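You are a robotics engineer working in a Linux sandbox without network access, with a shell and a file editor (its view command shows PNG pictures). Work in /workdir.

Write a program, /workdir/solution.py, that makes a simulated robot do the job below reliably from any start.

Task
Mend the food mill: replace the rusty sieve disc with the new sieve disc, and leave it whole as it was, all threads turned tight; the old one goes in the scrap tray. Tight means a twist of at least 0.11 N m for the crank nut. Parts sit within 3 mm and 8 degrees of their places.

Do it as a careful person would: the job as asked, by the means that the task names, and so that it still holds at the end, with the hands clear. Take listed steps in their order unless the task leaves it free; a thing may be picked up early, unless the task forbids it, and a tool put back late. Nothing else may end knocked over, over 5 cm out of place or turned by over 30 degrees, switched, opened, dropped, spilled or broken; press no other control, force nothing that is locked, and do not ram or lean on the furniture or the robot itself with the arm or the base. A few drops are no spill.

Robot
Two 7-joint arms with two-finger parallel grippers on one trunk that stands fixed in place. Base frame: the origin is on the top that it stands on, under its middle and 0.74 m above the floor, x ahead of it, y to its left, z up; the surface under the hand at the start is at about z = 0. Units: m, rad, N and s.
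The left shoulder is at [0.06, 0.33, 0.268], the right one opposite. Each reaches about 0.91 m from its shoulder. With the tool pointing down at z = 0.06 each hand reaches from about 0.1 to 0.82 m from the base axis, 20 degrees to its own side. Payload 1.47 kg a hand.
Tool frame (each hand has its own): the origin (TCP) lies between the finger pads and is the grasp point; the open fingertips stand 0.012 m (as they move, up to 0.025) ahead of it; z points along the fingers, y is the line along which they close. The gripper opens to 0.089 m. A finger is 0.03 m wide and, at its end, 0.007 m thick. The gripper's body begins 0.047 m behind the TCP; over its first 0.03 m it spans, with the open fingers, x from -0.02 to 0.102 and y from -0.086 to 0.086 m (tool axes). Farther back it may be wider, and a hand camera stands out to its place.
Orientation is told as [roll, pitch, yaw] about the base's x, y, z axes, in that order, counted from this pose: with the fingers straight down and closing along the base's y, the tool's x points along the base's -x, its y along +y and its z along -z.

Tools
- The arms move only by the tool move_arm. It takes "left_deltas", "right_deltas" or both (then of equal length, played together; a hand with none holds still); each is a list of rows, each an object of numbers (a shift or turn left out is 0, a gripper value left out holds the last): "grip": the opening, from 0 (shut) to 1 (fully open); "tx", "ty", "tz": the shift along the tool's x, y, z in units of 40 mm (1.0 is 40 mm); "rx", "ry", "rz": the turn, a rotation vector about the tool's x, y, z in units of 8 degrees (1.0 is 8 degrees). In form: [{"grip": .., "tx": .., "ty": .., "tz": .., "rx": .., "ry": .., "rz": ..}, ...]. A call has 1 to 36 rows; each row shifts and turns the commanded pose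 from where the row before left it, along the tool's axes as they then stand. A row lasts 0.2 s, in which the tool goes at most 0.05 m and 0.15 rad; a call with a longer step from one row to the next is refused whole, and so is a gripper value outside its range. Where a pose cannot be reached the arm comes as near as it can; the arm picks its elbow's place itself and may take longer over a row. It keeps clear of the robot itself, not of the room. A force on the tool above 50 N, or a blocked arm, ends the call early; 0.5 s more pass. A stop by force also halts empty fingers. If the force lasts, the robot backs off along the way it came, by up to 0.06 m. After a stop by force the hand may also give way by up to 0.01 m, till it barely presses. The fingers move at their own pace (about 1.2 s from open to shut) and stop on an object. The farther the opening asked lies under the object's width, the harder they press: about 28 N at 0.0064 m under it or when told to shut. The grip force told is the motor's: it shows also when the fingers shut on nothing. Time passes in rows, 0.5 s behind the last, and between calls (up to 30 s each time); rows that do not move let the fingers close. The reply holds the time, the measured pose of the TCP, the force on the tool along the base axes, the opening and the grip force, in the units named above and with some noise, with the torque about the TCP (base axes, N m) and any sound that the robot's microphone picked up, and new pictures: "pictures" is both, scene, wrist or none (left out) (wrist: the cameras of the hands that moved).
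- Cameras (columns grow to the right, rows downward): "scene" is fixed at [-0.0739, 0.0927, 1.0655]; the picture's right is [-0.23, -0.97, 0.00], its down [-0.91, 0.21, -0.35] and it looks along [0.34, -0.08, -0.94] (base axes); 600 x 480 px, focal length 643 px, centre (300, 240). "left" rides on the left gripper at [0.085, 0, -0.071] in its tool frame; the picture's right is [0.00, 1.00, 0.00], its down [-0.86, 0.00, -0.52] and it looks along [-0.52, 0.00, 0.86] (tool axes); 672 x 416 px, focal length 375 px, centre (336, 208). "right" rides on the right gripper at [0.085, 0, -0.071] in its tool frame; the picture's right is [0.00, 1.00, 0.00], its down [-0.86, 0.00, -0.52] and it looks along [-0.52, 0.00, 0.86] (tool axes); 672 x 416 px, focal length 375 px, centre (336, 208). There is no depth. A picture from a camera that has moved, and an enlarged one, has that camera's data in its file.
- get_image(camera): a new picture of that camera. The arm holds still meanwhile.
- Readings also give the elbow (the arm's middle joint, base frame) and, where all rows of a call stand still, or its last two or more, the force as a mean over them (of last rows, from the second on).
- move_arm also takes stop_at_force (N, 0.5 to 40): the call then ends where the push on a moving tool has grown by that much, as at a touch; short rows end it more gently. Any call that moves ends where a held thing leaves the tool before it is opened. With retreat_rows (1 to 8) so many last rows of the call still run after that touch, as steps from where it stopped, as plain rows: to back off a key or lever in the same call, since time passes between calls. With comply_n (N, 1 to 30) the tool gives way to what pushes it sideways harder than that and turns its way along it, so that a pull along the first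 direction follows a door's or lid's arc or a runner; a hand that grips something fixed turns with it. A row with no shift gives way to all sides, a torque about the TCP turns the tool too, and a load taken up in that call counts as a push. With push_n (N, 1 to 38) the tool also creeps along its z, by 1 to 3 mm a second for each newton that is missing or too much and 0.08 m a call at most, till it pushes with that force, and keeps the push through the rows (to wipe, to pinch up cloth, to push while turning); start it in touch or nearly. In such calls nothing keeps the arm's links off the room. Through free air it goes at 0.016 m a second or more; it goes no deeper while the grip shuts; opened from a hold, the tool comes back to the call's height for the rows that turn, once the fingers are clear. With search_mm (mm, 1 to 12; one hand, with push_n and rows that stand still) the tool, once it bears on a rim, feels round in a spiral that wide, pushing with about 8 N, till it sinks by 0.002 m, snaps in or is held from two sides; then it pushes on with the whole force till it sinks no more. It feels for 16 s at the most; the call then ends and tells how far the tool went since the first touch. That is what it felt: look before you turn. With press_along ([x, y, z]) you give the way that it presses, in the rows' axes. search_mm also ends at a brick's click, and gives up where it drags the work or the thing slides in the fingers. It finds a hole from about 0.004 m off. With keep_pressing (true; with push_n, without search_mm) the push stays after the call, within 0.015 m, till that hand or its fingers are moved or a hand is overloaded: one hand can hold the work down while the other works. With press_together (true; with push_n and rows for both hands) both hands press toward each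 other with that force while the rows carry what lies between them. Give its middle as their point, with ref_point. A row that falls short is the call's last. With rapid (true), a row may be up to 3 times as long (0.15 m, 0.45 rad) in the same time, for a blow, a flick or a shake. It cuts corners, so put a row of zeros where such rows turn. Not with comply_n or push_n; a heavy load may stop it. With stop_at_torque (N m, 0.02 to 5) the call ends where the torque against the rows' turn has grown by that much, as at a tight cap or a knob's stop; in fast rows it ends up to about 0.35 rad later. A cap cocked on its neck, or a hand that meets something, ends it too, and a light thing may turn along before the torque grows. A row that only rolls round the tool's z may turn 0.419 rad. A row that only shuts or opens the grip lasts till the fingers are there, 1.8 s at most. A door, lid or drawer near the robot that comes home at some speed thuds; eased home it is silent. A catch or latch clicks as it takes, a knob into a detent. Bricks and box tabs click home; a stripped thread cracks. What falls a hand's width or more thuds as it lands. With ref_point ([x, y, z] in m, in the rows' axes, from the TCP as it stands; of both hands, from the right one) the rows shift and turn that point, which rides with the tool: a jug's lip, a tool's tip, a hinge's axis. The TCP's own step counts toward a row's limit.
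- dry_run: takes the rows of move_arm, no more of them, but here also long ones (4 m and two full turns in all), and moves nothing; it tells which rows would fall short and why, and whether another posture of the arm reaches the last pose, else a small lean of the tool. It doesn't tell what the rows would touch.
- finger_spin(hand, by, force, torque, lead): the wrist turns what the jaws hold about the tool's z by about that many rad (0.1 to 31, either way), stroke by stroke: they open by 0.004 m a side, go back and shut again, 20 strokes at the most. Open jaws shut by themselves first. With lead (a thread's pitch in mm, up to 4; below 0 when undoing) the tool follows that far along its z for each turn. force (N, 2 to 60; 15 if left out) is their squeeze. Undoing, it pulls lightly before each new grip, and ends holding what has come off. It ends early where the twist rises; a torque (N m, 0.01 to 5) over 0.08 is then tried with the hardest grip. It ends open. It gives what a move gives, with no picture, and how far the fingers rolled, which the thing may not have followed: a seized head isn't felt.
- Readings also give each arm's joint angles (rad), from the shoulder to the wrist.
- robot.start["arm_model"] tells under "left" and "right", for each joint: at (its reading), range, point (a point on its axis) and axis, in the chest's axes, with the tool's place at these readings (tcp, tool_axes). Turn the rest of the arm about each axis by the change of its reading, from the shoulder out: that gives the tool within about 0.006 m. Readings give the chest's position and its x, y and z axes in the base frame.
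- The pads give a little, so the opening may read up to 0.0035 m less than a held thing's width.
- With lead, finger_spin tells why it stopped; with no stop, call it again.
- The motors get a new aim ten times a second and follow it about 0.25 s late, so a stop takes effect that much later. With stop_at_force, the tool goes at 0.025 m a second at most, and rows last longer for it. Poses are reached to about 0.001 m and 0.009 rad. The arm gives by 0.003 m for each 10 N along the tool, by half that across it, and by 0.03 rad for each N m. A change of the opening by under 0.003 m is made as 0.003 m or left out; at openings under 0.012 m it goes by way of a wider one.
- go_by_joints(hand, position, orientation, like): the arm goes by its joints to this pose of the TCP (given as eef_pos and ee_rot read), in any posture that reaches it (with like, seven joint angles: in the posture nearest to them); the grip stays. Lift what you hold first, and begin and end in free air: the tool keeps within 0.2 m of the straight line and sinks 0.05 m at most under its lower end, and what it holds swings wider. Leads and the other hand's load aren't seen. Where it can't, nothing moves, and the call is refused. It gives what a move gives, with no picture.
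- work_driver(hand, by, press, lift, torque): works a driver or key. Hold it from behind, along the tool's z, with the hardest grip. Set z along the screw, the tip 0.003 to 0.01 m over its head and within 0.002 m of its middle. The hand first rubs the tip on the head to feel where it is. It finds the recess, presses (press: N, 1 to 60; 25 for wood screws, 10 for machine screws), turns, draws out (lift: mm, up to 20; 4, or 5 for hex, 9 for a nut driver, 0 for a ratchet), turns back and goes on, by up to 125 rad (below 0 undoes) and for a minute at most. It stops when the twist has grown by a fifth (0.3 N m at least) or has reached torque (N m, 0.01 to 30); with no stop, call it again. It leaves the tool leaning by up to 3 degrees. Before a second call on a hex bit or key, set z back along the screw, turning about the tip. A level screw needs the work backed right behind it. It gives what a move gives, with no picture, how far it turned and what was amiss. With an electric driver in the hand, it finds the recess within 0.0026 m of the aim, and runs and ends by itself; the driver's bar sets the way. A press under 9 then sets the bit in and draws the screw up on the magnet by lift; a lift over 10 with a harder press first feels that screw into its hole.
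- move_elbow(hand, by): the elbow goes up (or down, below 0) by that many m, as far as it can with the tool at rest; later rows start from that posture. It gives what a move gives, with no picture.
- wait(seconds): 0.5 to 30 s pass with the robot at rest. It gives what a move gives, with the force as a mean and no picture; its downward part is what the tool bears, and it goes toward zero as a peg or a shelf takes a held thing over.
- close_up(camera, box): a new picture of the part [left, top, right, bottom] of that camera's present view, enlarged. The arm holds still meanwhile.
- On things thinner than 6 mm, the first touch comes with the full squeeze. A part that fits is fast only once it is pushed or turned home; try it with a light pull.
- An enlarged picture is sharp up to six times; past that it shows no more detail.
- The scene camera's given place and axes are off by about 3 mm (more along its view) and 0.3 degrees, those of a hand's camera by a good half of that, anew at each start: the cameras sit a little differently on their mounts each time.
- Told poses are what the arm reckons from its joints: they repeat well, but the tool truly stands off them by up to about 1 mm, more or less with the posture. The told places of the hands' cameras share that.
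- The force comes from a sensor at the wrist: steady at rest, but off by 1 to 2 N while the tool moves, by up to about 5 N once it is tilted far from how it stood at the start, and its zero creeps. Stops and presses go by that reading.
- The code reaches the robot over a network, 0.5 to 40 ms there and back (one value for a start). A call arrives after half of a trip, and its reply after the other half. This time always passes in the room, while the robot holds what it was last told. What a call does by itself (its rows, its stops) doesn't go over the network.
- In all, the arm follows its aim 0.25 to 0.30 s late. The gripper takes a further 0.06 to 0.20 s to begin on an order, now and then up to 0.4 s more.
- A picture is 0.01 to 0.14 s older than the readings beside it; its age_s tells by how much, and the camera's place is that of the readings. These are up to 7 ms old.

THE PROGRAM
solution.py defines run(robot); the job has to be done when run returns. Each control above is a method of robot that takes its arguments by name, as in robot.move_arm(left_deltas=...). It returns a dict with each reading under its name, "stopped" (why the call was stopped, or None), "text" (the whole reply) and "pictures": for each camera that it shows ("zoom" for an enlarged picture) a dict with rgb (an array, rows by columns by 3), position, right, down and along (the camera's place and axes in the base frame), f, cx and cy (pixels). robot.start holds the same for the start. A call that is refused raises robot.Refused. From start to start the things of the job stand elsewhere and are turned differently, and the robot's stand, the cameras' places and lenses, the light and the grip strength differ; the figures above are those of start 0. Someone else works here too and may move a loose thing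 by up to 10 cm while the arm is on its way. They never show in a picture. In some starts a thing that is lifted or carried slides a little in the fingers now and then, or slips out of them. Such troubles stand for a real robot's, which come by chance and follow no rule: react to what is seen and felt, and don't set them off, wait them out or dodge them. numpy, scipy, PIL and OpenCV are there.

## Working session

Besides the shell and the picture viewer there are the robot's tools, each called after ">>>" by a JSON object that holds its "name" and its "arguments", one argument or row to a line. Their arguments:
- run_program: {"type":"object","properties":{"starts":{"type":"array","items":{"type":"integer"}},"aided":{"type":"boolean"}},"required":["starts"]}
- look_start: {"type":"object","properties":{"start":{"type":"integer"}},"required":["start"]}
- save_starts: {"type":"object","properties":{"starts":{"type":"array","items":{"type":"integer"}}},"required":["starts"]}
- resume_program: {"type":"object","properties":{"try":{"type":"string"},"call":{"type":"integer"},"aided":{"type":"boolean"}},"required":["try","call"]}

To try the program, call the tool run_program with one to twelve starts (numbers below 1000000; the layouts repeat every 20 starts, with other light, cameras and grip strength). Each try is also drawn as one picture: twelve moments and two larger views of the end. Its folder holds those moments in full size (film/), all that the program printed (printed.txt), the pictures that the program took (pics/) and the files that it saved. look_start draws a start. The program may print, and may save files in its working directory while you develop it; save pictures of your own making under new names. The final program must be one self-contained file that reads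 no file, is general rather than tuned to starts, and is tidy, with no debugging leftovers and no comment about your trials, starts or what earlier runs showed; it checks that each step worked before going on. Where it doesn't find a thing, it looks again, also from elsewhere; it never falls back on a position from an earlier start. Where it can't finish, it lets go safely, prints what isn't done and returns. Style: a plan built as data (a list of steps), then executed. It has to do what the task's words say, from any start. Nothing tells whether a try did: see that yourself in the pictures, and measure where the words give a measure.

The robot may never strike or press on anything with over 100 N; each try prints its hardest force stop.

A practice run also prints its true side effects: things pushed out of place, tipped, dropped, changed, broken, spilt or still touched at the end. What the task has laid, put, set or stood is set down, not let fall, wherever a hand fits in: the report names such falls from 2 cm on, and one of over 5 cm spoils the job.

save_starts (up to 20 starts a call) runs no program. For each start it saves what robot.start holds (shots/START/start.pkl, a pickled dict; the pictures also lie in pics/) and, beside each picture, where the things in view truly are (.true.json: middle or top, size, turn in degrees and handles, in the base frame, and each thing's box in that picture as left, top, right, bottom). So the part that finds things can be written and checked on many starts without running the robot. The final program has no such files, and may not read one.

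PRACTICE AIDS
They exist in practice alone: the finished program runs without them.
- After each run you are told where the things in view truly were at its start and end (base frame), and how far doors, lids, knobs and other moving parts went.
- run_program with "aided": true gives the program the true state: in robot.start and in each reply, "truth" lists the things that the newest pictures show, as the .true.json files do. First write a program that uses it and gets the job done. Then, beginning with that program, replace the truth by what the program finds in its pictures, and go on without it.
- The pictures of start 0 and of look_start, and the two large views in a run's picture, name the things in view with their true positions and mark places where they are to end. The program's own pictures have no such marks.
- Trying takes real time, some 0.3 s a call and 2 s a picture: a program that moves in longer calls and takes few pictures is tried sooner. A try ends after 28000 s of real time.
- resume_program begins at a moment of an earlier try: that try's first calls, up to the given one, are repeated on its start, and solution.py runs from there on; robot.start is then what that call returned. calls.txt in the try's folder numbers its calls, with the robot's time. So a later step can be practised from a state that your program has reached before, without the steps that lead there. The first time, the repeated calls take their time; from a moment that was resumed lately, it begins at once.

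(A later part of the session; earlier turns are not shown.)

View /workdir/a.png

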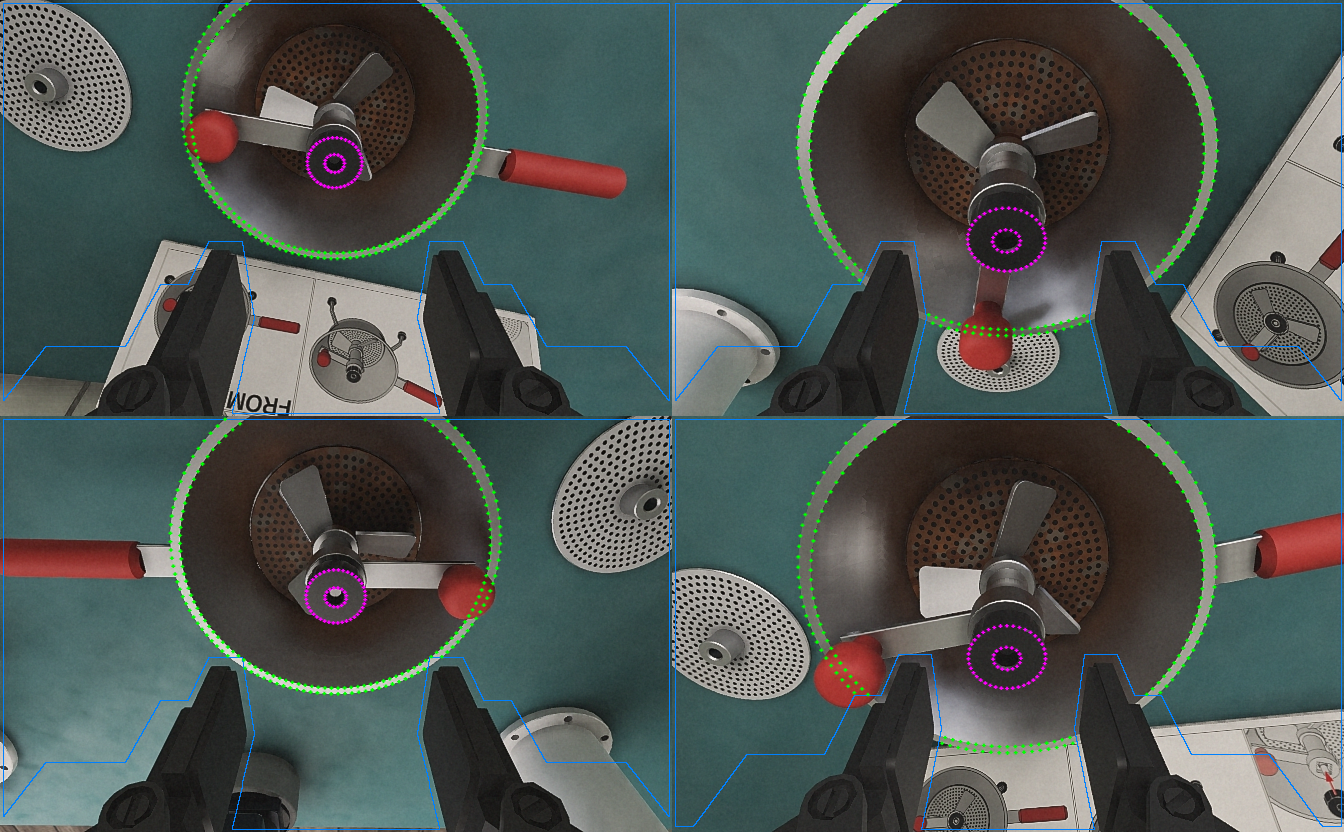

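```bash
cd /workdir && ls && cat src/a_head.py src/b_shape.py src/d_view.py
```

```text
a.png
aided1.py
b.png
dev.py
lib0.py
m0.png
m1.png
m2l.pkl
m2r.pkl
m9r.pkl
mont.py
mot1.py
pics
runs
shots
solution.py
src
start0
t1.py
tab.py
"""Mends the food mill: takes it apart, swaps the sieve disc and builds it up again.

Everything is found in the pictures of the hand cameras, by fitting edge models of the parts.
Units are m, rad, N and s; places are in the robot's base frame.
"""
from dataclasses import dataclass, field

import cv2
import numpy as np
from scipy.spatial.transform import Rotation

UP = np.array([0.0, 0.0, 1.0])
DOWN = np.diag([-1.0, 1.0, -1.0])      # the tool's axes with the fingers straight down


def wrap(angle, period=2 * np.pi):
    return (angle + period / 2) % period - period / 2


def heading(angle):
    return np.array([np.cos(angle), np.sin(angle), 0.0])


def turned(vector):
    return Rotation.from_rotvec(vector).as_matrix()


def at_height(point, z):
    return np.array([point[0], point[1], z])


def apart(a, b):
    """Distance of two places as seen from above."""
    return float(np.hypot(a[0] - b[0], a[1] - b[1]))


@dataclass
class Pose:
    p: np.ndarray
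    R: np.ndarray = field(default_factory=lambda: np.eye(3))

    @staticmethod
    def upright(point, yaw=0.0):
        return Pose(np.array(point, float), turned(yaw * UP))

    def __matmul__(self, other):
        return Pose(self.p + self.R @ other.p, self.R @ other.R)

    def inverse(self):
        return Pose(-self.R.T @ self.p, self.R.T)

    def apply(self, points):
        return np.asarray(points) @ self.R.T + self.p

    def nudged(self, step, pivot=np.zeros(3)):
        """Shifted by step[:3] and turned by step[3:] (base axes) about a point of its own."""
        R = turned(step[3:]) @ self.R
        return Pose(self.apply(pivot) + step[:3] - R @ pivot, R)

    @property
    def yaw(self):
        return float(np.arctan2(self.R[1, 0] - self.R[0, 1], self.R[0, 0] + self.R[1, 1]))

    @property
    def tilt(self):
        return float(np.arccos(np.clip(self.R[2, 2], -1, 1)))


# ---------------------------------------------------------------- shapes of the things

class Shape:
    """The edges of a thing, in its own frame, and the solids that may hide them."""

    def __init__(self, pivot_z=0.0):
        self.points, self.tangents = np.zeros((0, 3)), np.zeros((0, 3))
        self.tubes, self.solids = [], []
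        self.pivot = np.array([0.0, 0.0, pivot_z])

    def edge(self, points, tangents):
        self.points = np.vstack([self.points, points])
        self.tangents = np.vstack([self.tangents, tangents])

    def circle(self, radius, z, count, x=0.0):
        a = (np.arange(count) + 0.5) * 2 * np.pi / count
        self.edge(np.c_[x + radius * np.cos(a), radius * np.sin(a), np.full(count, z)],
                  np.c_[-np.sin(a), np.cos(a), np.zeros(count)])

    def line(self, a, b, count):
        a, b = np.array(a, float), np.array(b, float)
        t = np.linspace(0.12, 0.88, count)[:, None]
        self.edge(a + t * (b - a), np.tile((b - a) / np.linalg.norm(b - a), (count, 1)))

    def square(self, half, z, count):
        corners = [(half, half, z), (-half, half, z), (-half, -half, z), (half, -half, z)]
        for k in range(4):
            self.line(corners[k - 1], corners[k], count)

    def tube(self, radius, a, b, count):
        """A round rod from a to b, of which the outline is seen."""
        self.tubes.append((radius, np.array(a, float), np.array(b, float), count))

    def cylinder(self, radius, z0, z1, x=0.0, bore=0.0):
        def inside(p):
            r = np.hypot(p[..., 0] - x, p[..., 1])
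            return (r < radius) & (r >= bore) & (p[..., 2] > z0) & (p[..., 2] < z1)
        self.solids.append(inside)

    def box(self, low, high, frame=None):
        def inside(p):
            p = p if frame is None else frame.inverse().apply(p)
            return np.all((p > low) & (p < high), axis=-1)
        self.solids.append(inside)

    def outline(self, pose, eye):
        """Edge points and their tangents in the thing's own frame, as seen from eye."""
        eye = pose.inverse().apply(eye)
        points, tangents = [self.points], [self.tangents]
        for radius, a, b, count in self.tubes:
            axis = (b - a) / np.linalg.norm(b - a)
            out = (eye - a) - axis * ((eye - a) @ axis)
            distance = np.linalg.norm(out)
            if distance < 2 * radius:
                continue
            out, c = out / distance, radius / distance
            for side in (-1, 1):
                offset = radius * (c * out + side * np.sqrt(1 - c * c) * np.cross(axis, out))
                points.append(a + offset + np.linspace(0.08, 0.92, count)[:, None] * (b - a))
                tangents.append(np.tile(axis, (count, 1)))
        return np.vstack(points), np.vstack(tangents)

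    def hides(self, pose, points, eye):
        """Which of the points (base frame) this thing hides from the eye."""
        back = pose.inverse()
        points, eye = back.apply(points), back.apply(eye)
        rays = eye - points
        rays /= np.linalg.norm(rays, axis=1, keepdims=True)
        steps = np.r_[np.arange(0.0012, 0.02, 0.0008), np.arange(0.02, 0.13, 0.002)]
        probes = points[:, None] + steps[None, :, None] * rays[:, None]
        hidden = np.zeros(len(points), bool)
        for inside in self.solids:
            hidden |= inside(probes).any(axis=1)
        return hidden


# ---------------------------------------------------------------- pictures

def finger_reach(opening):
    """How far the fingertips stand ahead of the TCP."""
    return float(np.interp(opening, [0, 0.02, 0.033, 0.05, 0.07, 0.089],
                           [0.0246, 0.0256, 0.025, 0.0231, 0.019, 0.0126]))


def finger_corners(opening, side):
    """Boxes (as corner points, tool frame) that enclose one finger."""
    tip, inner = finger_reach(opening) + 0.0015, opening / 2 - 0.001
    boxes = [(0.0165, 0.0100, tip - 0.022, tip), (0.0175, 0.0165, tip - 0.045, tip - 0.020),
             (0.0185, 0.0330, tip - 0.058, tip - 0.040), (0.0185, 0.0600, tip - 0.075, tip - 0.056)]
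    return [np.array([[x, side * y, z] for x in (-half, half) for y in (inner, inner + thick) for z in (z0, z1)])
            for half, thick, z0, z1 in boxes]


class View:
    """A picture with its camera. mount is the camera's true place in the frame of its told one."""

    def __init__(self, picture, tool=None, opening=0.0, mount=None):
        self.rgb = np.ascontiguousarray(picture['rgb'])
        axes = np.array([picture['right'], picture['down'], picture['along']], float).T
        self.told = Pose(np.array(picture['position'], float), Rotation.from_matrix(axes).as_matrix())
        self.f, self.centre = picture['f'], np.array([picture['cx'], picture['cy']]) - 0.5
        self.tool, self.opening = tool, opening
        self.remount(mount or Pose(np.zeros(3)))
        self.grain = max(1.0, self.f / 1000)
        self.tone = cv2.GaussianBlur(np.log(self.rgb.astype(np.float32) + 25), (0, 0), 0.8 * self.grain)
        self.free = self._free_of_fingers()
        self._fields = {}

    def remount(self, mount):
        self.camera = self.told @ mount

    def _free_of_fingers(self):
        free = np.ones(self.rgb.shape[:2], np.uint8)
        for side in (-1, 1) if self.tool else ():
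            for corners in finger_corners(self.opening, side):
                hull = cv2.convexHull(self.project(self.tool.apply(corners)).astype(np.int32))
                cv2.fillConvexPoly(free, hull, 0)
        free[:3] = free[-3:] = free[:, :3] = free[:, -3:] = 0
        return free

    def project(self, points):
        local = self.camera.inverse().apply(points)
        return self.centre + self.f * local[..., :2] / np.maximum(local[..., 2:], 0.005)

    def on_level(self, pixels, z):
        """Where the rays through these pixels meet the level z."""
        pixels = np.asarray(pixels, float)
        rays = np.concatenate([(pixels - self.centre) / self.f, np.ones(pixels.shape[:-1] + (1,))], -1)
        rays = rays @ self.camera.R.T
        return self.camera.p + rays * (z - self.camera.p[2]) / np.minimum(rays[..., 2:], -1e-3)

    def pixel_size(self, point):
        return float(np.linalg.norm(point - self.camera.p)) / self.f

    def sample(self, image, pixels, nearest=False):
        flat = np.clip(pixels, -9, 9000).reshape(-1, 2).astype(np.float32)
        count, width = len(flat), 4096
        flat = np.vstack([flat, np.zeros((-count % width, 2), np.float32)]).reshape(-1, width, 2)
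        values = cv2.remap(image, flat, None, cv2.INTER_NEAREST if nearest else cv2.INTER_LINEAR)
        return values.reshape((-1,) + image.shape[2:])[:count].reshape(pixels.shape[:-1] + image.shape[2:])

    def sees(self, points):
        return self.sample(self.free, self.project(points), nearest=True) > 0

    def edge_field(self, blur=0.0):
        """Per pixel, the edge's direction as a doubled angle, with a length of 0 to 1 for its clearness."""
        if blur not in self._fields:
            if blur:
                spread = cv2.GaussianBlur(self.edge_field(), (0, 0), blur)
                self._fields[blur] = spread * np.sqrt(1 + (blur / (1.5 * self.grain)) ** 2)
            else:
                gx = cv2.Sobel(self.tone, cv2.CV_32F, 1, 0) * self.grain / 8
                gy = cv2.Sobel(self.tone, cv2.CV_32F, 0, 1) * self.grain / 8
                xx, yy, xy = (gx * gx).sum(2), (gy * gy).sum(2), (gx * gy).sum(2)
                weight = self.free / (xx + yy + 0.06 ** 2)
                self._fields[blur] = np.dstack([(xx - yy) * weight, 2 * xy * weight]).astype(np.float32)
        return self._fields[blur]

    def normals(self, points, tangents):
        pixels = self.project(points)
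        along = self.project(points + 1e-4 * tangents) - pixels
        along /= np.linalg.norm(along, axis=-1, keepdims=True) + 1e-9
        return pixels, np.stack([-along[..., 1], along[..., 0]], -1)

    def visible_edges(self, shape, pose, others=()):
        points, tangents = shape.outline(pose, self.camera.p)
        keep = self.sees(pose.apply(points))
        points, tangents = points[keep], tangents[keep]
        for other, where in [(shape, pose), *others]:
            keep = ~other.hides(where, pose.apply(points), self.camera.p)
            points, tangents = points[keep], tangents[keep]
        return points, tangents

    def nearest_edges(self, pixels, normals, reach):
        """For each pixel, the offset along its normal to the best edge in reach, and that edge's clearness."""
        step = 0.5 * self.grain
        offsets = np.arange(-round(reach / step) - 2, round(reach / step) + 3) * step
        across = pixels[:, None] + offsets[None, :, None] * normals[:, None]
        side = np.c_[normals[:, 1], -normals[:, 0]][:, None] * self.grain
        profile = sum(self.sample(self.tone, across + k * side) for k in (-2, -1, 0, 1, 2)) / 5
        slope = np.linalg.norm(profile[:, 2:] - profile[:, :-2], axis=2)
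        before, middle, after = slope[:, :-2], slope[:, 1:-1], slope[:, 2:]
        clearness = middle ** 2 / (middle ** 2 + 0.05 ** 2)
        merit = np.sqrt(middle) * ((middle >= before) & (middle > after)) * np.exp(-(offsets[2:-2] / reach) ** 2)
        rows, best = np.arange(len(pixels)), merit.argmax(axis=1)
        bend = (before - 2 * middle + after)[rows, best]
        shift = np.clip(0.5 * (before - after)[rows, best] / np.minimum(bend, -1e-6), -0.5, 0.5)
        return offsets[2:-2][best] + shift * step, clearness[rows, best] * (merit[rows, best] > 0)


# ---------------------------------------------------------------- fitting shapes to pictures

def agreement(view, points, tangents, shifts, blur=0.0):
    """How well edges of the picture lie along the given ones (0 to 1), for each of the shifts."""
    if len(points) < 12:
        return np.zeros(len(shifts))
    _, n = view.normals(points, tangents)
    found = view.sample(view.edge_field(blur), view.project(points[None] + shifts[:, None]))
    return (found[..., 0] * (n[:, 0] ** 2 - n[:, 1] ** 2) + found[..., 1] * 2 * n[:, 0] * n[:, 1]).mean(axis=1)


def quality(view, shape, pose, others=()):
    points, tangents = view.visible_edges(shape, pose, others)
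    return float(agreement(view, pose.apply(points), tangents @ pose.R.T, np.zeros((1, 3)))[0])


def search(view, shape, guesses, span, others=()):
    """Slides each guessed pose over a grid (span: half its sides); gives the best place of each, best first."""
    span = np.array(span, float)
    pixel = view.pixel_size(guesses[0].apply(shape.pivot))
    step = max(1.6 * view.grain * pixel, 2 * (np.prod(span[span > 0]) / 1500) ** (1 / np.count_nonzero(span)))
    axes = [np.arange(-round(s / step), round(s / step) + 1) * step for s in span]
    shifts = np.stack(np.meshgrid(*axes), -1).reshape(-1, 3)
    blur = round(0.5 * step / pixel * 2) / 2
    found = []
    for pose in guesses:
        points, tangents = view.visible_edges(shape, pose, others)
        scores = agreement(view, pose.apply(points), tangents @ pose.R.T, shifts, blur)
        found.append((float(scores.max()), Pose(pose.p + shifts[scores.argmax()], pose.R)))
    return sorted(found, key=lambda item: -item[0])


def pull(view, points, tangents, reach):
    """Where the picture's edges pull these points to: targets, normals and weights (per pixel)."""
    pixels, normals = view.normals(points, tangents)
    offsets, clearness = view.nearest_edges(pixels, normals, reach * view.grain)
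    weights = np.sqrt(clearness / (1 + (offsets / (0.5 * reach * view.grain)) ** 2)) / (2.0 * view.grain)
    return pixels + offsets[:, None] * normals, normals, weights


def gauss_newton(misfit, state, slack):
    """One step for the state, whose parts may stray from zero by about slack (0: fixed)."""
    free = np.flatnonzero(slack)
    base = misfit(state)
    columns = np.array([(misfit(state + 1e-5 * np.eye(len(state))[k]) - base) / 1e-5 for k in free]).T
    prior = 1 / np.asarray(slack, float)[free] ** 2
    state = state.copy()
    state[free] -= np.linalg.solve(columns.T @ columns + np.diag(prior), columns.T @ base + prior * state[free])
    return state


def refine(views, shape, guess, slack, others=(), reaches=(4, 3, 2, 2, 1.5, 1.5)):
    """The pose near guess that lays the shape's edges on those of the views; slack is for x, y, z and the turns."""
    state = np.zeros(6)
    for turn, reach in enumerate(reaches):
        pose = guess.nudged(state, shape.pivot)
        if turn % 3 == 0:
            edges = [(view, *view.visible_edges(shape, pose, others)) for view in views]
            edges = [item for item in edges if len(item[1]) >= 12]
            if not edges:
                break
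        pulls = [pull(view, pose.apply(points), tangents @ pose.R.T, reach) for view, points, tangents in edges]

        def misfit(trial):
            moved = guess.nudged(trial, shape.pivot)
            return np.concatenate([((view.project(moved.apply(points)) - targets) * normals).sum(1) * weights
                                   for (view, points, _), (targets, normals, weights) in zip(edges, pulls)])
        state = gauss_newton(misfit, state, slack)
    return guess.nudged(state, shape.pivot)
```

```bash
cd /workdir && cat dev.py t1.py mot1.py aided1.py; nproc; free -g
```

```text
import numpy as np, cv2, json, glob, os, pickle
from PIL import Image
def src(*names): return ''.join(open(f).read() for f in sorted(glob.glob('/workdir/src/*.py')) if not names or os.path.basename(f)[0] in names)
CAM=np.array([[0,1,0],[-0.8547,0,-0.5191],[-0.5191,0,0.8547]]).T
def loadpic(path):
    d=json.load(open(path[:-4]+'.json')); d['rgb']=np.array(Image.open(path).convert('RGB')); return d
def toolof(G,d):
    R=np.array([d['right'],d['down'],d['along']]).T@CAM.T
    return G['Pose'](np.array(d['position'])-R@np.array([0.0854,0,-0.0705]),R)
def view(G,path,opening=0.05,mount=None):
    d=loadpic(path); return G['View'](d,toolof(G,d),opening,mount)
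def draw(v,items,scale=2,crop=None,fingers=False):
    im=cv2.resize(v.rgb,None,fx=scale,fy=scale,interpolation=cv2.INTER_CUBIC)
    if fingers:
        e=cv2.resize(v.free,None,fx=scale,fy=scale,interpolation=cv2.INTER_NEAREST); e=cv2.morphologyEx(e,cv2.MORPH_GRADIENT,np.ones((2,2),np.uint8))>0; im[e]=(0,128,255)
    for k,it in enumerate(items):
        sh,pose=it[:2]; p,t=v.visible_edges(sh,pose,it[2] if len(it)>2 else ())
        if len(p)==0: continue
        for q in (v.project(pose.apply(p))+0.5)*scale-0.5: cv2.circle(im,(int(round(q[0]*16)),int(round(q[1]*16))),20,[(0,255,0),(255,0,255),(255,255,0),(0,255,255)][k%4],-1,cv2.LINE_AA,4)
    if crop is not None:
        c=((v.project(np.array(crop[0]))+0.5)*scale).astype(int); w,h=crop[1]
        x=np.clip(c[0]-w//2,0,max(0,im.shape[1]-w)); y=np.clip(c[1]-h//2,0,max(0,im.shape[0]-h)); im=im[y:y+h,x:x+w]
    return im
def sheet(ims,cols,out='/workdir/a.png'):
    w=max(i.shape[1] for i in ims);h=max(i.shape[0] for i in ims)
    W=np.zeros((h*((len(ims)+cols-1)//cols),w*cols,3),np.uint8)
    for k,i in enumerate(ims): W[(k//cols)*h:(k//cols)*h+i.shape[0],(k%cols)*w:(k%cols)*w+i.shape[1]]=i
    Image.fromarray(W).save(out)
from dev import *
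exec(src('a','b','d')); G=globals()
def rim(ro,ri,z):
    s=Shape(z); s.circle(ro,z,120); s.circle(ri,z,120); return s
def nutm(z,r=0.0147,rb=0.0053):
    s=Shape(z); s.circle(r,z,40); s.circle(rb,z,16); return s
def bundle(vs,c,withnut=True):
    # coarse geometry
    best=[]
    v=vs[-1]
    for ro in np.arange(0.084,0.098,0.001):
        for z in np.arange(0.085,0.11,0.002):
            best.append((sum(search(v,rim(ro,ro-0.005,z),[Pose.upright(c)],[0.004,0.004,0])[0][0] for v in vs[-3:]),ro,z))
    best.sort(reverse=True); _,ro,z=best[0]
    def un(x): return Pose(x[:3],turned(x[3:6])),c+np.r_[x[6:8],0],ro+x[8],ro-0.005+x[9],z+x[10]
    x=np.zeros(12); slack=np.r_[[0.003]*3,[0.005]*3,0.01,0.01,0.01,0.01,0.01,0.0]
    def pts(x):
        m,cc,a,b,zz=un(x); s=rim(a,b,zz)
        if withnut: n=nutm(0.1257); s.edge(n.points,n.tangents)
        return m,s.points+cc,s.tangents
    for it,reach in enumerate((5,4,3,3,2,2,2,1.5,1.5,1.5)):
        m,P,T=pts(x); data=[]
        for v in vs:
            v.remount(m); k=v.sees(P); data.append((v,k,pull(v,P[k],T[k],reach)))
        def mis(x,raw=False):
            m,P,T=pts(x); out=[]
            for v,k,(t,n,w) in data:
                v.remount(m); out.append(((v.project(P[k])-t)*n).sum(1)*(1 if raw else w))
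            return out if raw else np.concatenate(out)
        x=gauss_newton(mis,x,slack)
    m,cc,a,b,zz=un(x)
    print('mount mm',(x[:3]*1e3).round(2),'deg',np.degrees(x[3:6]).round(2),'c',cc.round(4),'ro',round(a,4),'ri',round(b,4),'z',round(zz,4),'res',[round(float(np.median(abs(r))),2) for r in mis(x,True)])
    return m,cc,rim(a,b,zz)
p='runs/011_start2/pics/'
vs=[view(G,p+n+'.png',o) for n,o in (('009_right',.0888),('011_right',.0888),('014_right',.06),('016_right',.06),('019_right',.06),('022_right',.05))]
m,c,s=bundle(vs,np.array([0.309,-0.09,0])); pickle.dump((m.p,m.R),open('m2r.pkl','wb'))
sheet([draw(v,[(s,Pose(c)),(nutm(.1257),Pose(c))],1,fingers=True) for v in vs[2:]],2)
vs=[view(G,p+n+'.png',o) for n,o in (('078_left',.06),('080_left',.06),('082_left',.06),('085_left',.04))]
m,c,s=bundle(vs,np.array([0.3067,-0.097,0]),False); pickle.dump((m.p,m.R),open('m2l.pkl','wb'))
vs=[view(G,'runs/002_start12/pics/'+n+'.png',.0888) for n in ('011_right','014_right','016_right')]
m,c,s=bundle(vs,np.array([0.399,-0.044,0]))
vs=[view(G,'runs/'+n+'.png',o) for n,o in (('005_start9/pics/043_right',.05),('005_start9/pics/047_right',.05),('004_start9/pics/028_right',.03),('006_start9/pics/072_right',.05),('006_start9/pics/094_right',.05))]
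m,c,s=bundle(vs,np.array([0.313,-0.0685,0]),False); pickle.dump((m.p,m.R),open('m9r.pkl','wb'))
import numpy as np, json
from scipy.spatial.transform import Rotation as Rot
DOWN=np.diag([-1.,1.,-1.])
def wrap(a): return (a+np.pi)%(2*np.pi)-np.pi
def orient(yaw,pitch=0.): return Rot.from_euler('z',yaw).as_matrix()@DOWN@Rot.from_euler('y',pitch).as_matrix()
class Lost(Exception): pass
class Rig:
    def __init__(s,robot): s.r=robot; s.last=robot.start; s.T={}; s.n=0; s.log=[]; s.note(robot.start)
    def note(s,o):
        for t in o.get('truth') or []:
            old=s.T.get(t['name'])
            s.T[t['name']]=t
    def call(s,name,**kw):
        o=getattr(s.r,name)(**kw); s.n+=1
        if 'right_eef_pos' in o: s.last=o
        if o.get('stopped') and 'changed by as much' not in o['stopped']: print('   STOP',s.n,name,s.last['t'],o['stopped'])
        for k in o:
            if 'sound' in k or 'hear' in k: print('   SOUND',s.n,k,o[k])
        s.note(o); return o
class Hand:
    def __init__(s,rig,name):
        s.rig=rig; s.name=name; s.side=1 if name=='left' else -1; s.base=np.array([0.06,0.33*s.side])
    def read(s,k): return s.rig.last[s.name+'_'+k]
    @property
    def p(s): return np.array(s.read('eef_pos'))
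    @property
    def R(s): return Rot.from_euler('xyz',s.read('ee_rot')).as_matrix()@DOWN
    @property
    def yaw(s): y=s.R[:,1]; return np.arctan2(-y[0],y[1])
    @property
    def pitch(s): return np.arcsin(s.R[2,0])
    def az(s,p): return np.arctan2(p[1]-s.base[1],p[0]-s.base[0])
    def rows(s,poses):
        p,R=s.p,s.R; out=[]
        for q,Q in poses:
            d=R.T@(q-p)/0.04; r=Rot.from_matrix(R.T@Q).as_rotvec()/np.radians(8)
            out.append(dict(zip(('tx','ty','tz','rx','ry','rz'),map(float,[*d,*r])))); p,R=q,Q
        return out
    def play(s,rows,**kw):
        for i in range(0,len(rows),36):
            o=s.rig.call('move_arm',**{s.name+'_deltas':rows[i:i+36]},**kw)
            if o['stopped']:
                if 'changed by as much' not in o['stopped']: raise Lost(o['stopped'])
                break
        return o
    def line(s,q,yaw=None,pitch=0.,step=0.035,grip=None,**kw):
        q=np.array(q,float); p=s.p; y0=s.yaw; t0=s.pitch
        if yaw is None: yaw=y0
        daz=wrap(s.az(q)-s.az(p)); dy=wrap(yaw-y0); j7=s.read('joint angles')[6]
        dy=min((dy+k*2*np.pi for k in(-1,0,1)),key=lambda d:max(abs(j7+s.side*(d-daz)),2.8)+0.01*abs(d))
        n=max(1,int(np.ceil(max(np.linalg.norm(q-p)/step,np.hypot(dy,pitch-t0)/0.13))))
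        r0,r1=np.linalg.norm(p[:2]-s.base),np.linalg.norm(q[:2]-s.base); poses=[]
        for t in np.arange(1,n+1)/n:
            x=p+(q-p)*t; v=x[:2]-s.base; r=np.linalg.norm(v); m=min(0.27,r0+(r1-r0)*t)
            if r<m: x[:2]=s.base+v*m/r
            poses.append((x,orient(y0+dy*t,t0+(pitch-t0)*t)))
        rows=s.rows(poses)
        if grip is not None: rows[0]['grip']=min(1.,grip/0.0888)
        if not kw: rows+=[{'tx':0.}]*3
        o=s.play(rows,**kw)
        if not kw and np.linalg.norm(s.p-q)>0.004: print('   SHORT',s.name,q.round(3),s.p,s.read('joint angles'))
        return o
    def travel(s,q,yaw,z=0.19,pitch=0.,grip=None):
        p=s.p
        if p[2]<z-0.005: s.line([p[0],p[1],z],pitch=s.pitch,step=0.02)
        s.line([q[0],q[1],max(z,q[2])],yaw,pitch,grip=grip)
        if q[2]<z: s.line(q,yaw,pitch)
    def grip(s,w): s.play([{'grip':min(1.,w/0.0888)}]); return s.read('opening')
    def natural(s,q,yaw):
        az=s.az(q); j7=wrap(np.pi+s.side*(yaw-az))
        s.rig.call('go_by_joints',hand=s.name,position=list(map(float,q)),orientation=[0,0,float(wrap(yaw))],like=[float(-s.side*az),-0.5,0,2.4,0,1.3,float(j7)])
    def easy(s,q,k=1.57): return s.az(q)+s.side*k
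    def rest(s):
        p=s.p
        if p[2]<0.25: s.line([p[0],p[1],0.25],step=0.025)
        q=[0.06+0.32*np.cos(1.0),s.side*(0.33+0.32*np.sin(1.0)),0.36]
        s.line(q,s.easy(q))
    def look(s,tag):
        o=s.rig.call('get_image',camera=s.name)
        s.rig.log.append(dict(n=s.rig.n,tag=tag,hand=s.name,p=s.read('eef_pos'),rot=s.read('ee_rot'),open=s.read('opening'),truth=o.get('truth'),pos=list(map(float,o['pictures'][s.name]['position']))))
        return o
def run(robot):
    rig=Rig(robot)
    try: job(rig)
    except Lost as e:
        print('LOST',e)
        rig.call('wait',seconds=1.); rig.call('get_image',camera='scene');rig.call('get_image',camera='right');rig.call('get_image',camera='left')
        for k,t in rig.T.items(): print('   ',k,t.get('centre'),t.get('tilt'))
    json.dump(rig.log,open('log.json','w'))
import numpy as np, json
from scipy.spatial.transform import Rotation as Rot
DOWN=np.diag([-1.,1.,-1.])
def wrap(a): return (a+np.pi)%(2*np.pi)-np.pi
def orient(yaw,pitch=0.): return Rot.from_euler('z',yaw).as_matrix()@DOWN@Rot.from_euler('y',pitch).as_matrix()
class Lost(Exception): pass
class Rig:
    def __init__(s,robot): s.r=robot; s.last=robot.start; s.T={}; s.n=0; s.log=[]; s.note(robot.start)
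    def note(s,o):
        for t in o.get('truth') or []:
            old=s.T.get(t['name'])
            s.T[t['name']]=t
    def call(s,name,**kw):
        o=getattr(s.r,name)(**kw); s.n+=1
        if 'right_eef_pos' in o: s.last=o
        if o.get('stopped') and 'changed by as much' not in o['stopped']: print('   STOP',s.n,name,s.last['t'],o['stopped'])
        for k in o:
            if 'sound' in k or 'hear' in k: print('   SOUND',s.n,k,o[k])
        s.note(o); return o
class Hand:
    def __init__(s,rig,name):
        s.rig=rig; s.name=name; s.side=1 if name=='left' else -1; s.base=np.array([0.06,0.33*s.side])
    def read(s,k): return s.rig.last[s.name+'_'+k]
    @property
    def p(s): return np.array(s.read('eef_pos'))
    @property
    def R(s): return Rot.from_euler('xyz',s.read('ee_rot')).as_matrix()@DOWN
    @property
    def yaw(s): y=s.R[:,1]; return np.arctan2(-y[0],y[1])
    @property
    def pitch(s): return np.arcsin(s.R[2,0])
    def az(s,p): return np.arctan2(p[1]-s.base[1],p[0]-s.base[0])
    def rows(s,poses):
        p,R=s.p,s.R; out=[]
        for q,Q in poses:
            d=R.T@(q-p)/0.04; r=Rot.from_matrix(R.T@Q).as_rotvec()/np.radians(8)
            out.append(dict(zip(('tx','ty','tz','rx','ry','rz'),map(float,[*d,*r])))); p,R=q,Q
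        return out
    def play(s,rows,**kw):
        for i in range(0,len(rows),36):
            o=s.rig.call('move_arm',**{s.name+'_deltas':rows[i:i+36]},**kw)
            if o['stopped']:
                if 'changed by as much' not in o['stopped']: raise Lost(o['stopped'])
                break
        return o
    def line(s,q,yaw=None,pitch=0.,step=0.035,grip=None,**kw):
        q=np.array(q,float); p=s.p; y0=s.yaw; t0=s.pitch
        if yaw is None: yaw=y0
        daz=wrap(s.az(q)-s.az(p)); dy=wrap(yaw-y0); j7=s.read('joint angles')[6]
        dy=min((dy+k*2*np.pi for k in(-1,0,1)),key=lambda d:max(abs(j7+s.side*(d-daz)),2.8)+0.01*abs(d))
        n=max(1,int(np.ceil(max(np.linalg.norm(q-p)/step,np.hypot(dy,pitch-t0)/0.13))))
        r0,r1=np.linalg.norm(p[:2]-s.base),np.linalg.norm(q[:2]-s.base); poses=[]
        for t in np.arange(1,n+1)/n:
            x=p+(q-p)*t; v=x[:2]-s.base; r=np.linalg.norm(v); m=min(0.27,r0+(r1-r0)*t)
            if r<m: x[:2]=s.base+v*m/r
            poses.append((x,orient(y0+dy*t,t0+(pitch-t0)*t)))
        rows=s.rows(poses)
        if grip is not None: rows[0]['grip']=min(1.,grip/0.0888)
        if not kw: rows+=[{'tx':0.}]*3
        o=s.play(rows,**kw)
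        if not kw and np.linalg.norm(s.p-q)>0.004: print('   SHORT',s.name,q.round(3),s.p,s.read('joint angles'))
        return o
    def travel(s,q,yaw,z=0.19,pitch=0.,grip=None):
        p=s.p
        if p[2]<z-0.005: s.line([p[0],p[1],z],pitch=s.pitch,step=0.02)
        s.line([q[0],q[1],max(z,q[2])],yaw,pitch,grip=grip)
        if q[2]<z: s.line(q,yaw,pitch)
    def grip(s,w): s.play([{'grip':min(1.,w/0.0888)}]); return s.read('opening')
    def natural(s,q,yaw):
        az=s.az(q); j7=wrap(np.pi+s.side*(yaw-az))
        s.rig.call('go_by_joints',hand=s.name,position=list(map(float,q)),orientation=[0,0,float(wrap(yaw))],like=[float(-s.side*az),-0.5,0,2.4,0,1.3,float(j7)])
    def easy(s,q,k=1.57): return s.az(q)+s.side*k
    def rest(s):
        p=s.p
        if p[2]<0.25: s.line([p[0],p[1],0.25],step=0.025)
        q=[0.06+0.32*np.cos(1.0),s.side*(0.33+0.32*np.sin(1.0)),0.36]
        s.line(q,s.easy(q))
    def look(s,tag):
        o=s.rig.call('get_image',camera=s.name)
        s.rig.log.append(dict(n=s.rig.n,tag=tag,hand=s.name,p=s.read('eef_pos'),rot=s.read('ee_rot'),open=s.read('opening'),truth=o.get('truth'),pos=list(map(float,o['pictures'][s.name]['position']))))
        return o
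def run(robot):
    rig=Rig(robot)
    try: job(rig)
    except Lost as e:
        print('LOST',e)
        rig.call('wait',seconds=1.); rig.call('get_image',camera='scene');rig.call('get_image',camera='right');rig.call('get_image',camera='left')
        for k,t in rig.T.items(): print('   ',k,t.get('centre'),t.get('tilt'))
    json.dump(rig.log,open('log.json','w'))
def job(rig):
    L,R=Hand(rig,'left'),Hand(rig,'right'); T=rig.T
    def cen(n): return np.array(T[n]['centre'])
    def yaw(n): return np.radians(T[n]['yaw'])
    def u(a): return np.array([np.cos(a),np.sin(a),0])
    def axis(n):
        p=cen(n).copy(); a=yaw(n)
        if n=='mill crank': p-=0.0317*u(a)
        if n=='mill paddle': p-=0.009*u(a)
        if n=='food mill bowl': p+=0.0513*u(a)-0.0085*u(a+np.pi/2)
        p[2]=0; return p
    Z=np.array([0,0,1.]); B='food mill bowl'
    for h in (L,R):
        for k,(q,y) in enumerate((([0.38,0.3*h.side,0.42],0.),([0.33,0.22*h.side,0.42],h.side*1.0))):
            h.line(q,y,pitch=0.45); h.look('survey')
        if h is L: h.rest()
    def st(tag,*names):
        print(tag,round(rig.last['t']),'|'.join(f"{n} {axis(n)[:2].round(4)} z{cen(n)[2]} y{T[n]['yaw']} t{T[n]['tilt']}" for n in names))
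    st('start',B,'sieve disc','scrap tray')
    def calib(h):
        for k,z in ((0.6,0.24),(2.2,0.17),(3.9,0.22)):
            c=axis(B); h.travel(c+z*Z,h.easy(c,k),z=0.17,grip=0.06); h.look('mill')
    calib(R)
    spots=[]
    def spot():
        c=axis(B); best=None
        for x in np.arange(0.1,0.6,0.01):
            for y in np.arange(-0.6,0.2,0.01):
                p=np.array([x,y,0]); r=np.linalg.norm(p[:2]-R.base)
                if not 0.29<r<0.55 or np.linalg.norm(p)<0.25: continue
                if min(np.linalg.norm(p-c+k*u(yaw(B))) for k in (0,0.1))<0.21: continue
                if np.linalg.norm(p-axis('sieve disc'))<0.15 or np.linalg.norm(p-axis('scrap tray'))<0.18: continue
                if any(np.linalg.norm(p-s)<0.14 for s in spots): continue
                a=yaw('leaflet'); d=p-axis('leaflet'); e=np.hypot(max(abs(d@u(a))-0.21,0),max(abs(d@u(a+np.pi/2))-0.0965,0))
                if e<0.11: continue
                cost=np.linalg.norm(p-c)
                if best is None or cost<best[0]: best=(cost,p)
        spots.append(best[1]); return best[1]
    def rel(h,n,tag):
        h.look(tag); print('   in hand',tag,n,(h.R.T@(cen(n)-h.p)*1000).round(1),'yaw',round(np.degrees(wrap(yaw(n)-h.yaw))),'tilt',T[n]['tilt'],'open',h.read('opening'))
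    def park(h,n,q,z,y=None,pitch=0.):
        y=h.easy(q) if y is None else y
        rel(h,n,'lifted')
        h.travel(q+(z+0.03)*Z,y,pitch=pitch); rel(h,n,'arrived')
        h.line(q+(z-0.02)*Z,y,pitch,step=0.003,stop_at_force=3)
        h.grip(0.05); h.line(q+0.14*Z,y); h.look('parked'); st('parked',n)
    c=axis(B); R.travel(c+0.17*Z,R.easy(c,1.0),z=0.17,grip=0.05); R.look('nut'); c=axis(B); st('nut',B,'crank nut')
    R.line(c+0.136*Z,step=0.01)
    for k in range(3):
        o=rig.call('finger_spin',hand='right',by=-20.,force=30,lead=-1.25,torque=0.4)
        if o['stopped']: break
    R.line(R.p+0.04*Z,step=0.01); park(R,'crank nut',spot(),0.028)
    R.travel(c+0.17*Z,yaw(B),grip=0.055); R.look('crank'); st('crank',B,'mill crank')
    c=axis(B); a=yaw('mill crank'); tl=np.radians(T['mill crank']['tilt'])
    R.line(c+0.002*u(a)+0.122*Z,a,step=0.01); R.grip(0); R.line(R.p+0.06*Z,step=0.006)
    q=spot(); park(R,'mill crank',q,0.028,y=R.az(q)-0.8,pitch=-tl)
    R.travel(c+0.17*Z,R.easy(c),grip=0.045); R.look('paddle'); st('paddle',B,'mill paddle'); c=axis(B)
    R.line(c+0.1*Z,step=0.01); R.grip(0); R.line(c+0.195*Z,step=0.006)
    park(R,'mill paddle',spot(),0.064)
    R.rest(); calib(L)
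    c=axis(B); L.travel(c+0.17*Z,L.easy(c,0.8),z=0.17,grip=0.04); L.look('rusty'); c=axis(B); st('rusty',B)
    L.line(c+0.08*Z,step=0.015); L.line(c+0.065*Z,step=0.002,stop_at_force=2); print('   touch',L.p); L.grip(0); L.line(c+0.18*Z,step=0.006)
    rel(L,'rusty sieve disc','lifted'); q=axis('scrap tray'); L.travel(q+0.12*Z,L.easy(q),z=0.18); rel(L,'rusty sieve disc','tray'); q=axis('scrap tray'); st('tray','scrap tray')
    L.line(q+0.075*Z); rel(L,'rusty sieve disc','tray low')
    L.line(q+0.02*Z,step=0.003,stop_at_force=3); L.grip(0.04); L.line(q+0.18*Z); L.look('in tray'); st('in tray','rusty sieve disc')
    def pick(h,n,z,y=None,w=0.05):
        for k in range(3):
            q=axis(n); yy=h.easy(q) if y is None else yaw(n)
            h.travel(q+(z+0.07)*Z,yy,grip=w) if k==0 else h.line(q+(z+0.07)*Z,yy)
            h.look('pick '+n); st('pick',n)
            if np.linalg.norm(axis(n)-q)<0.003: break
        q=axis(n); h.line(q+z*Z,step=0.015); h.look('at '+n); st('at',n); h.grip(0); h.line(q+(z+0.05)*Z,step=0.01); rel(h,n,'lifted')
    def fit(h,n,y,z0,z1):
        c=axis(B); h.travel(c+0.19*Z,y); rel(h,n,'over post')
        for k in range(3):
            tgt=h.p+axis(B)-axis(n); tgt[2]=z0; h.line(tgt); rel(h,n,'aim')
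            tgt[2]=z1; o=h.line(tgt,step=0.002,stop_at_force=4); rel(h,n,'down'); st('down',B,n)
            if h.p[2]<z1+0.0075: break
            h.line(h.p+0.008*Z)
    q=axis('sieve disc'); h=R if np.linalg.norm(q[:2]-R.base)>0.18 else L
    if h is R: L.rest()
    pick(h,'sieve disc',0.035,w=0.045); fit(h,'sieve disc',h.easy(c),0.16,0.074); h.grip(0.04); h.line(h.p+0.12*Z,step=0.015); h.look('disc in')
    if h is L: L.rest(); R.travel(c+0.25*Z,R.easy(c))
    R.natural(c+0.27*Z,R.easy(c))
    pick(R,'mill paddle',0.064,w=0.045); fit(R,'mill paddle',R.yaw+yaw(B)-yaw('mill paddle'),0.175,0.095); R.grip(0.04); R.line(axis(B)+0.17*Z,yaw(B),step=0.015); R.look('paddle in')
    R.line(axis(B)+0.123*Z,step=0.01); R.grip(0); R.grip(0.035); R.line(axis(B)+0.17*Z); R.look('paddle in'); st('squared',B,'mill paddle')
    pick(R,'mill crank',0.028,y=1,w=0.055); fit(R,'mill crank',R.yaw+yaw('mill paddle')-yaw('mill crank'),0.152,0.117); R.grip(0.05); R.line(axis(B)+0.17*Z,step=0.015); R.look('crank in'); st('crank in',B,'mill crank')
    pick(R,'crank nut',0.028); fit(R,'crank nut',R.easy(c,3.),0.155,0.14)
    for k in range(4):
        o=rig.call('finger_spin',hand='right',by=20.,force=30,lead=1.25,torque=0.16)
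        if o['stopped']: break
    R.line(axis(B)+0.17*Z,step=0.015); R.look('done'); st('done',B,'mill paddle','mill crank','crank nut'); print(R.read('joint angles'))
2
               total        used        free      shared  buff/cache   available
Mem:               3           0           3           0           0           3
Swap:              0           0           0
```

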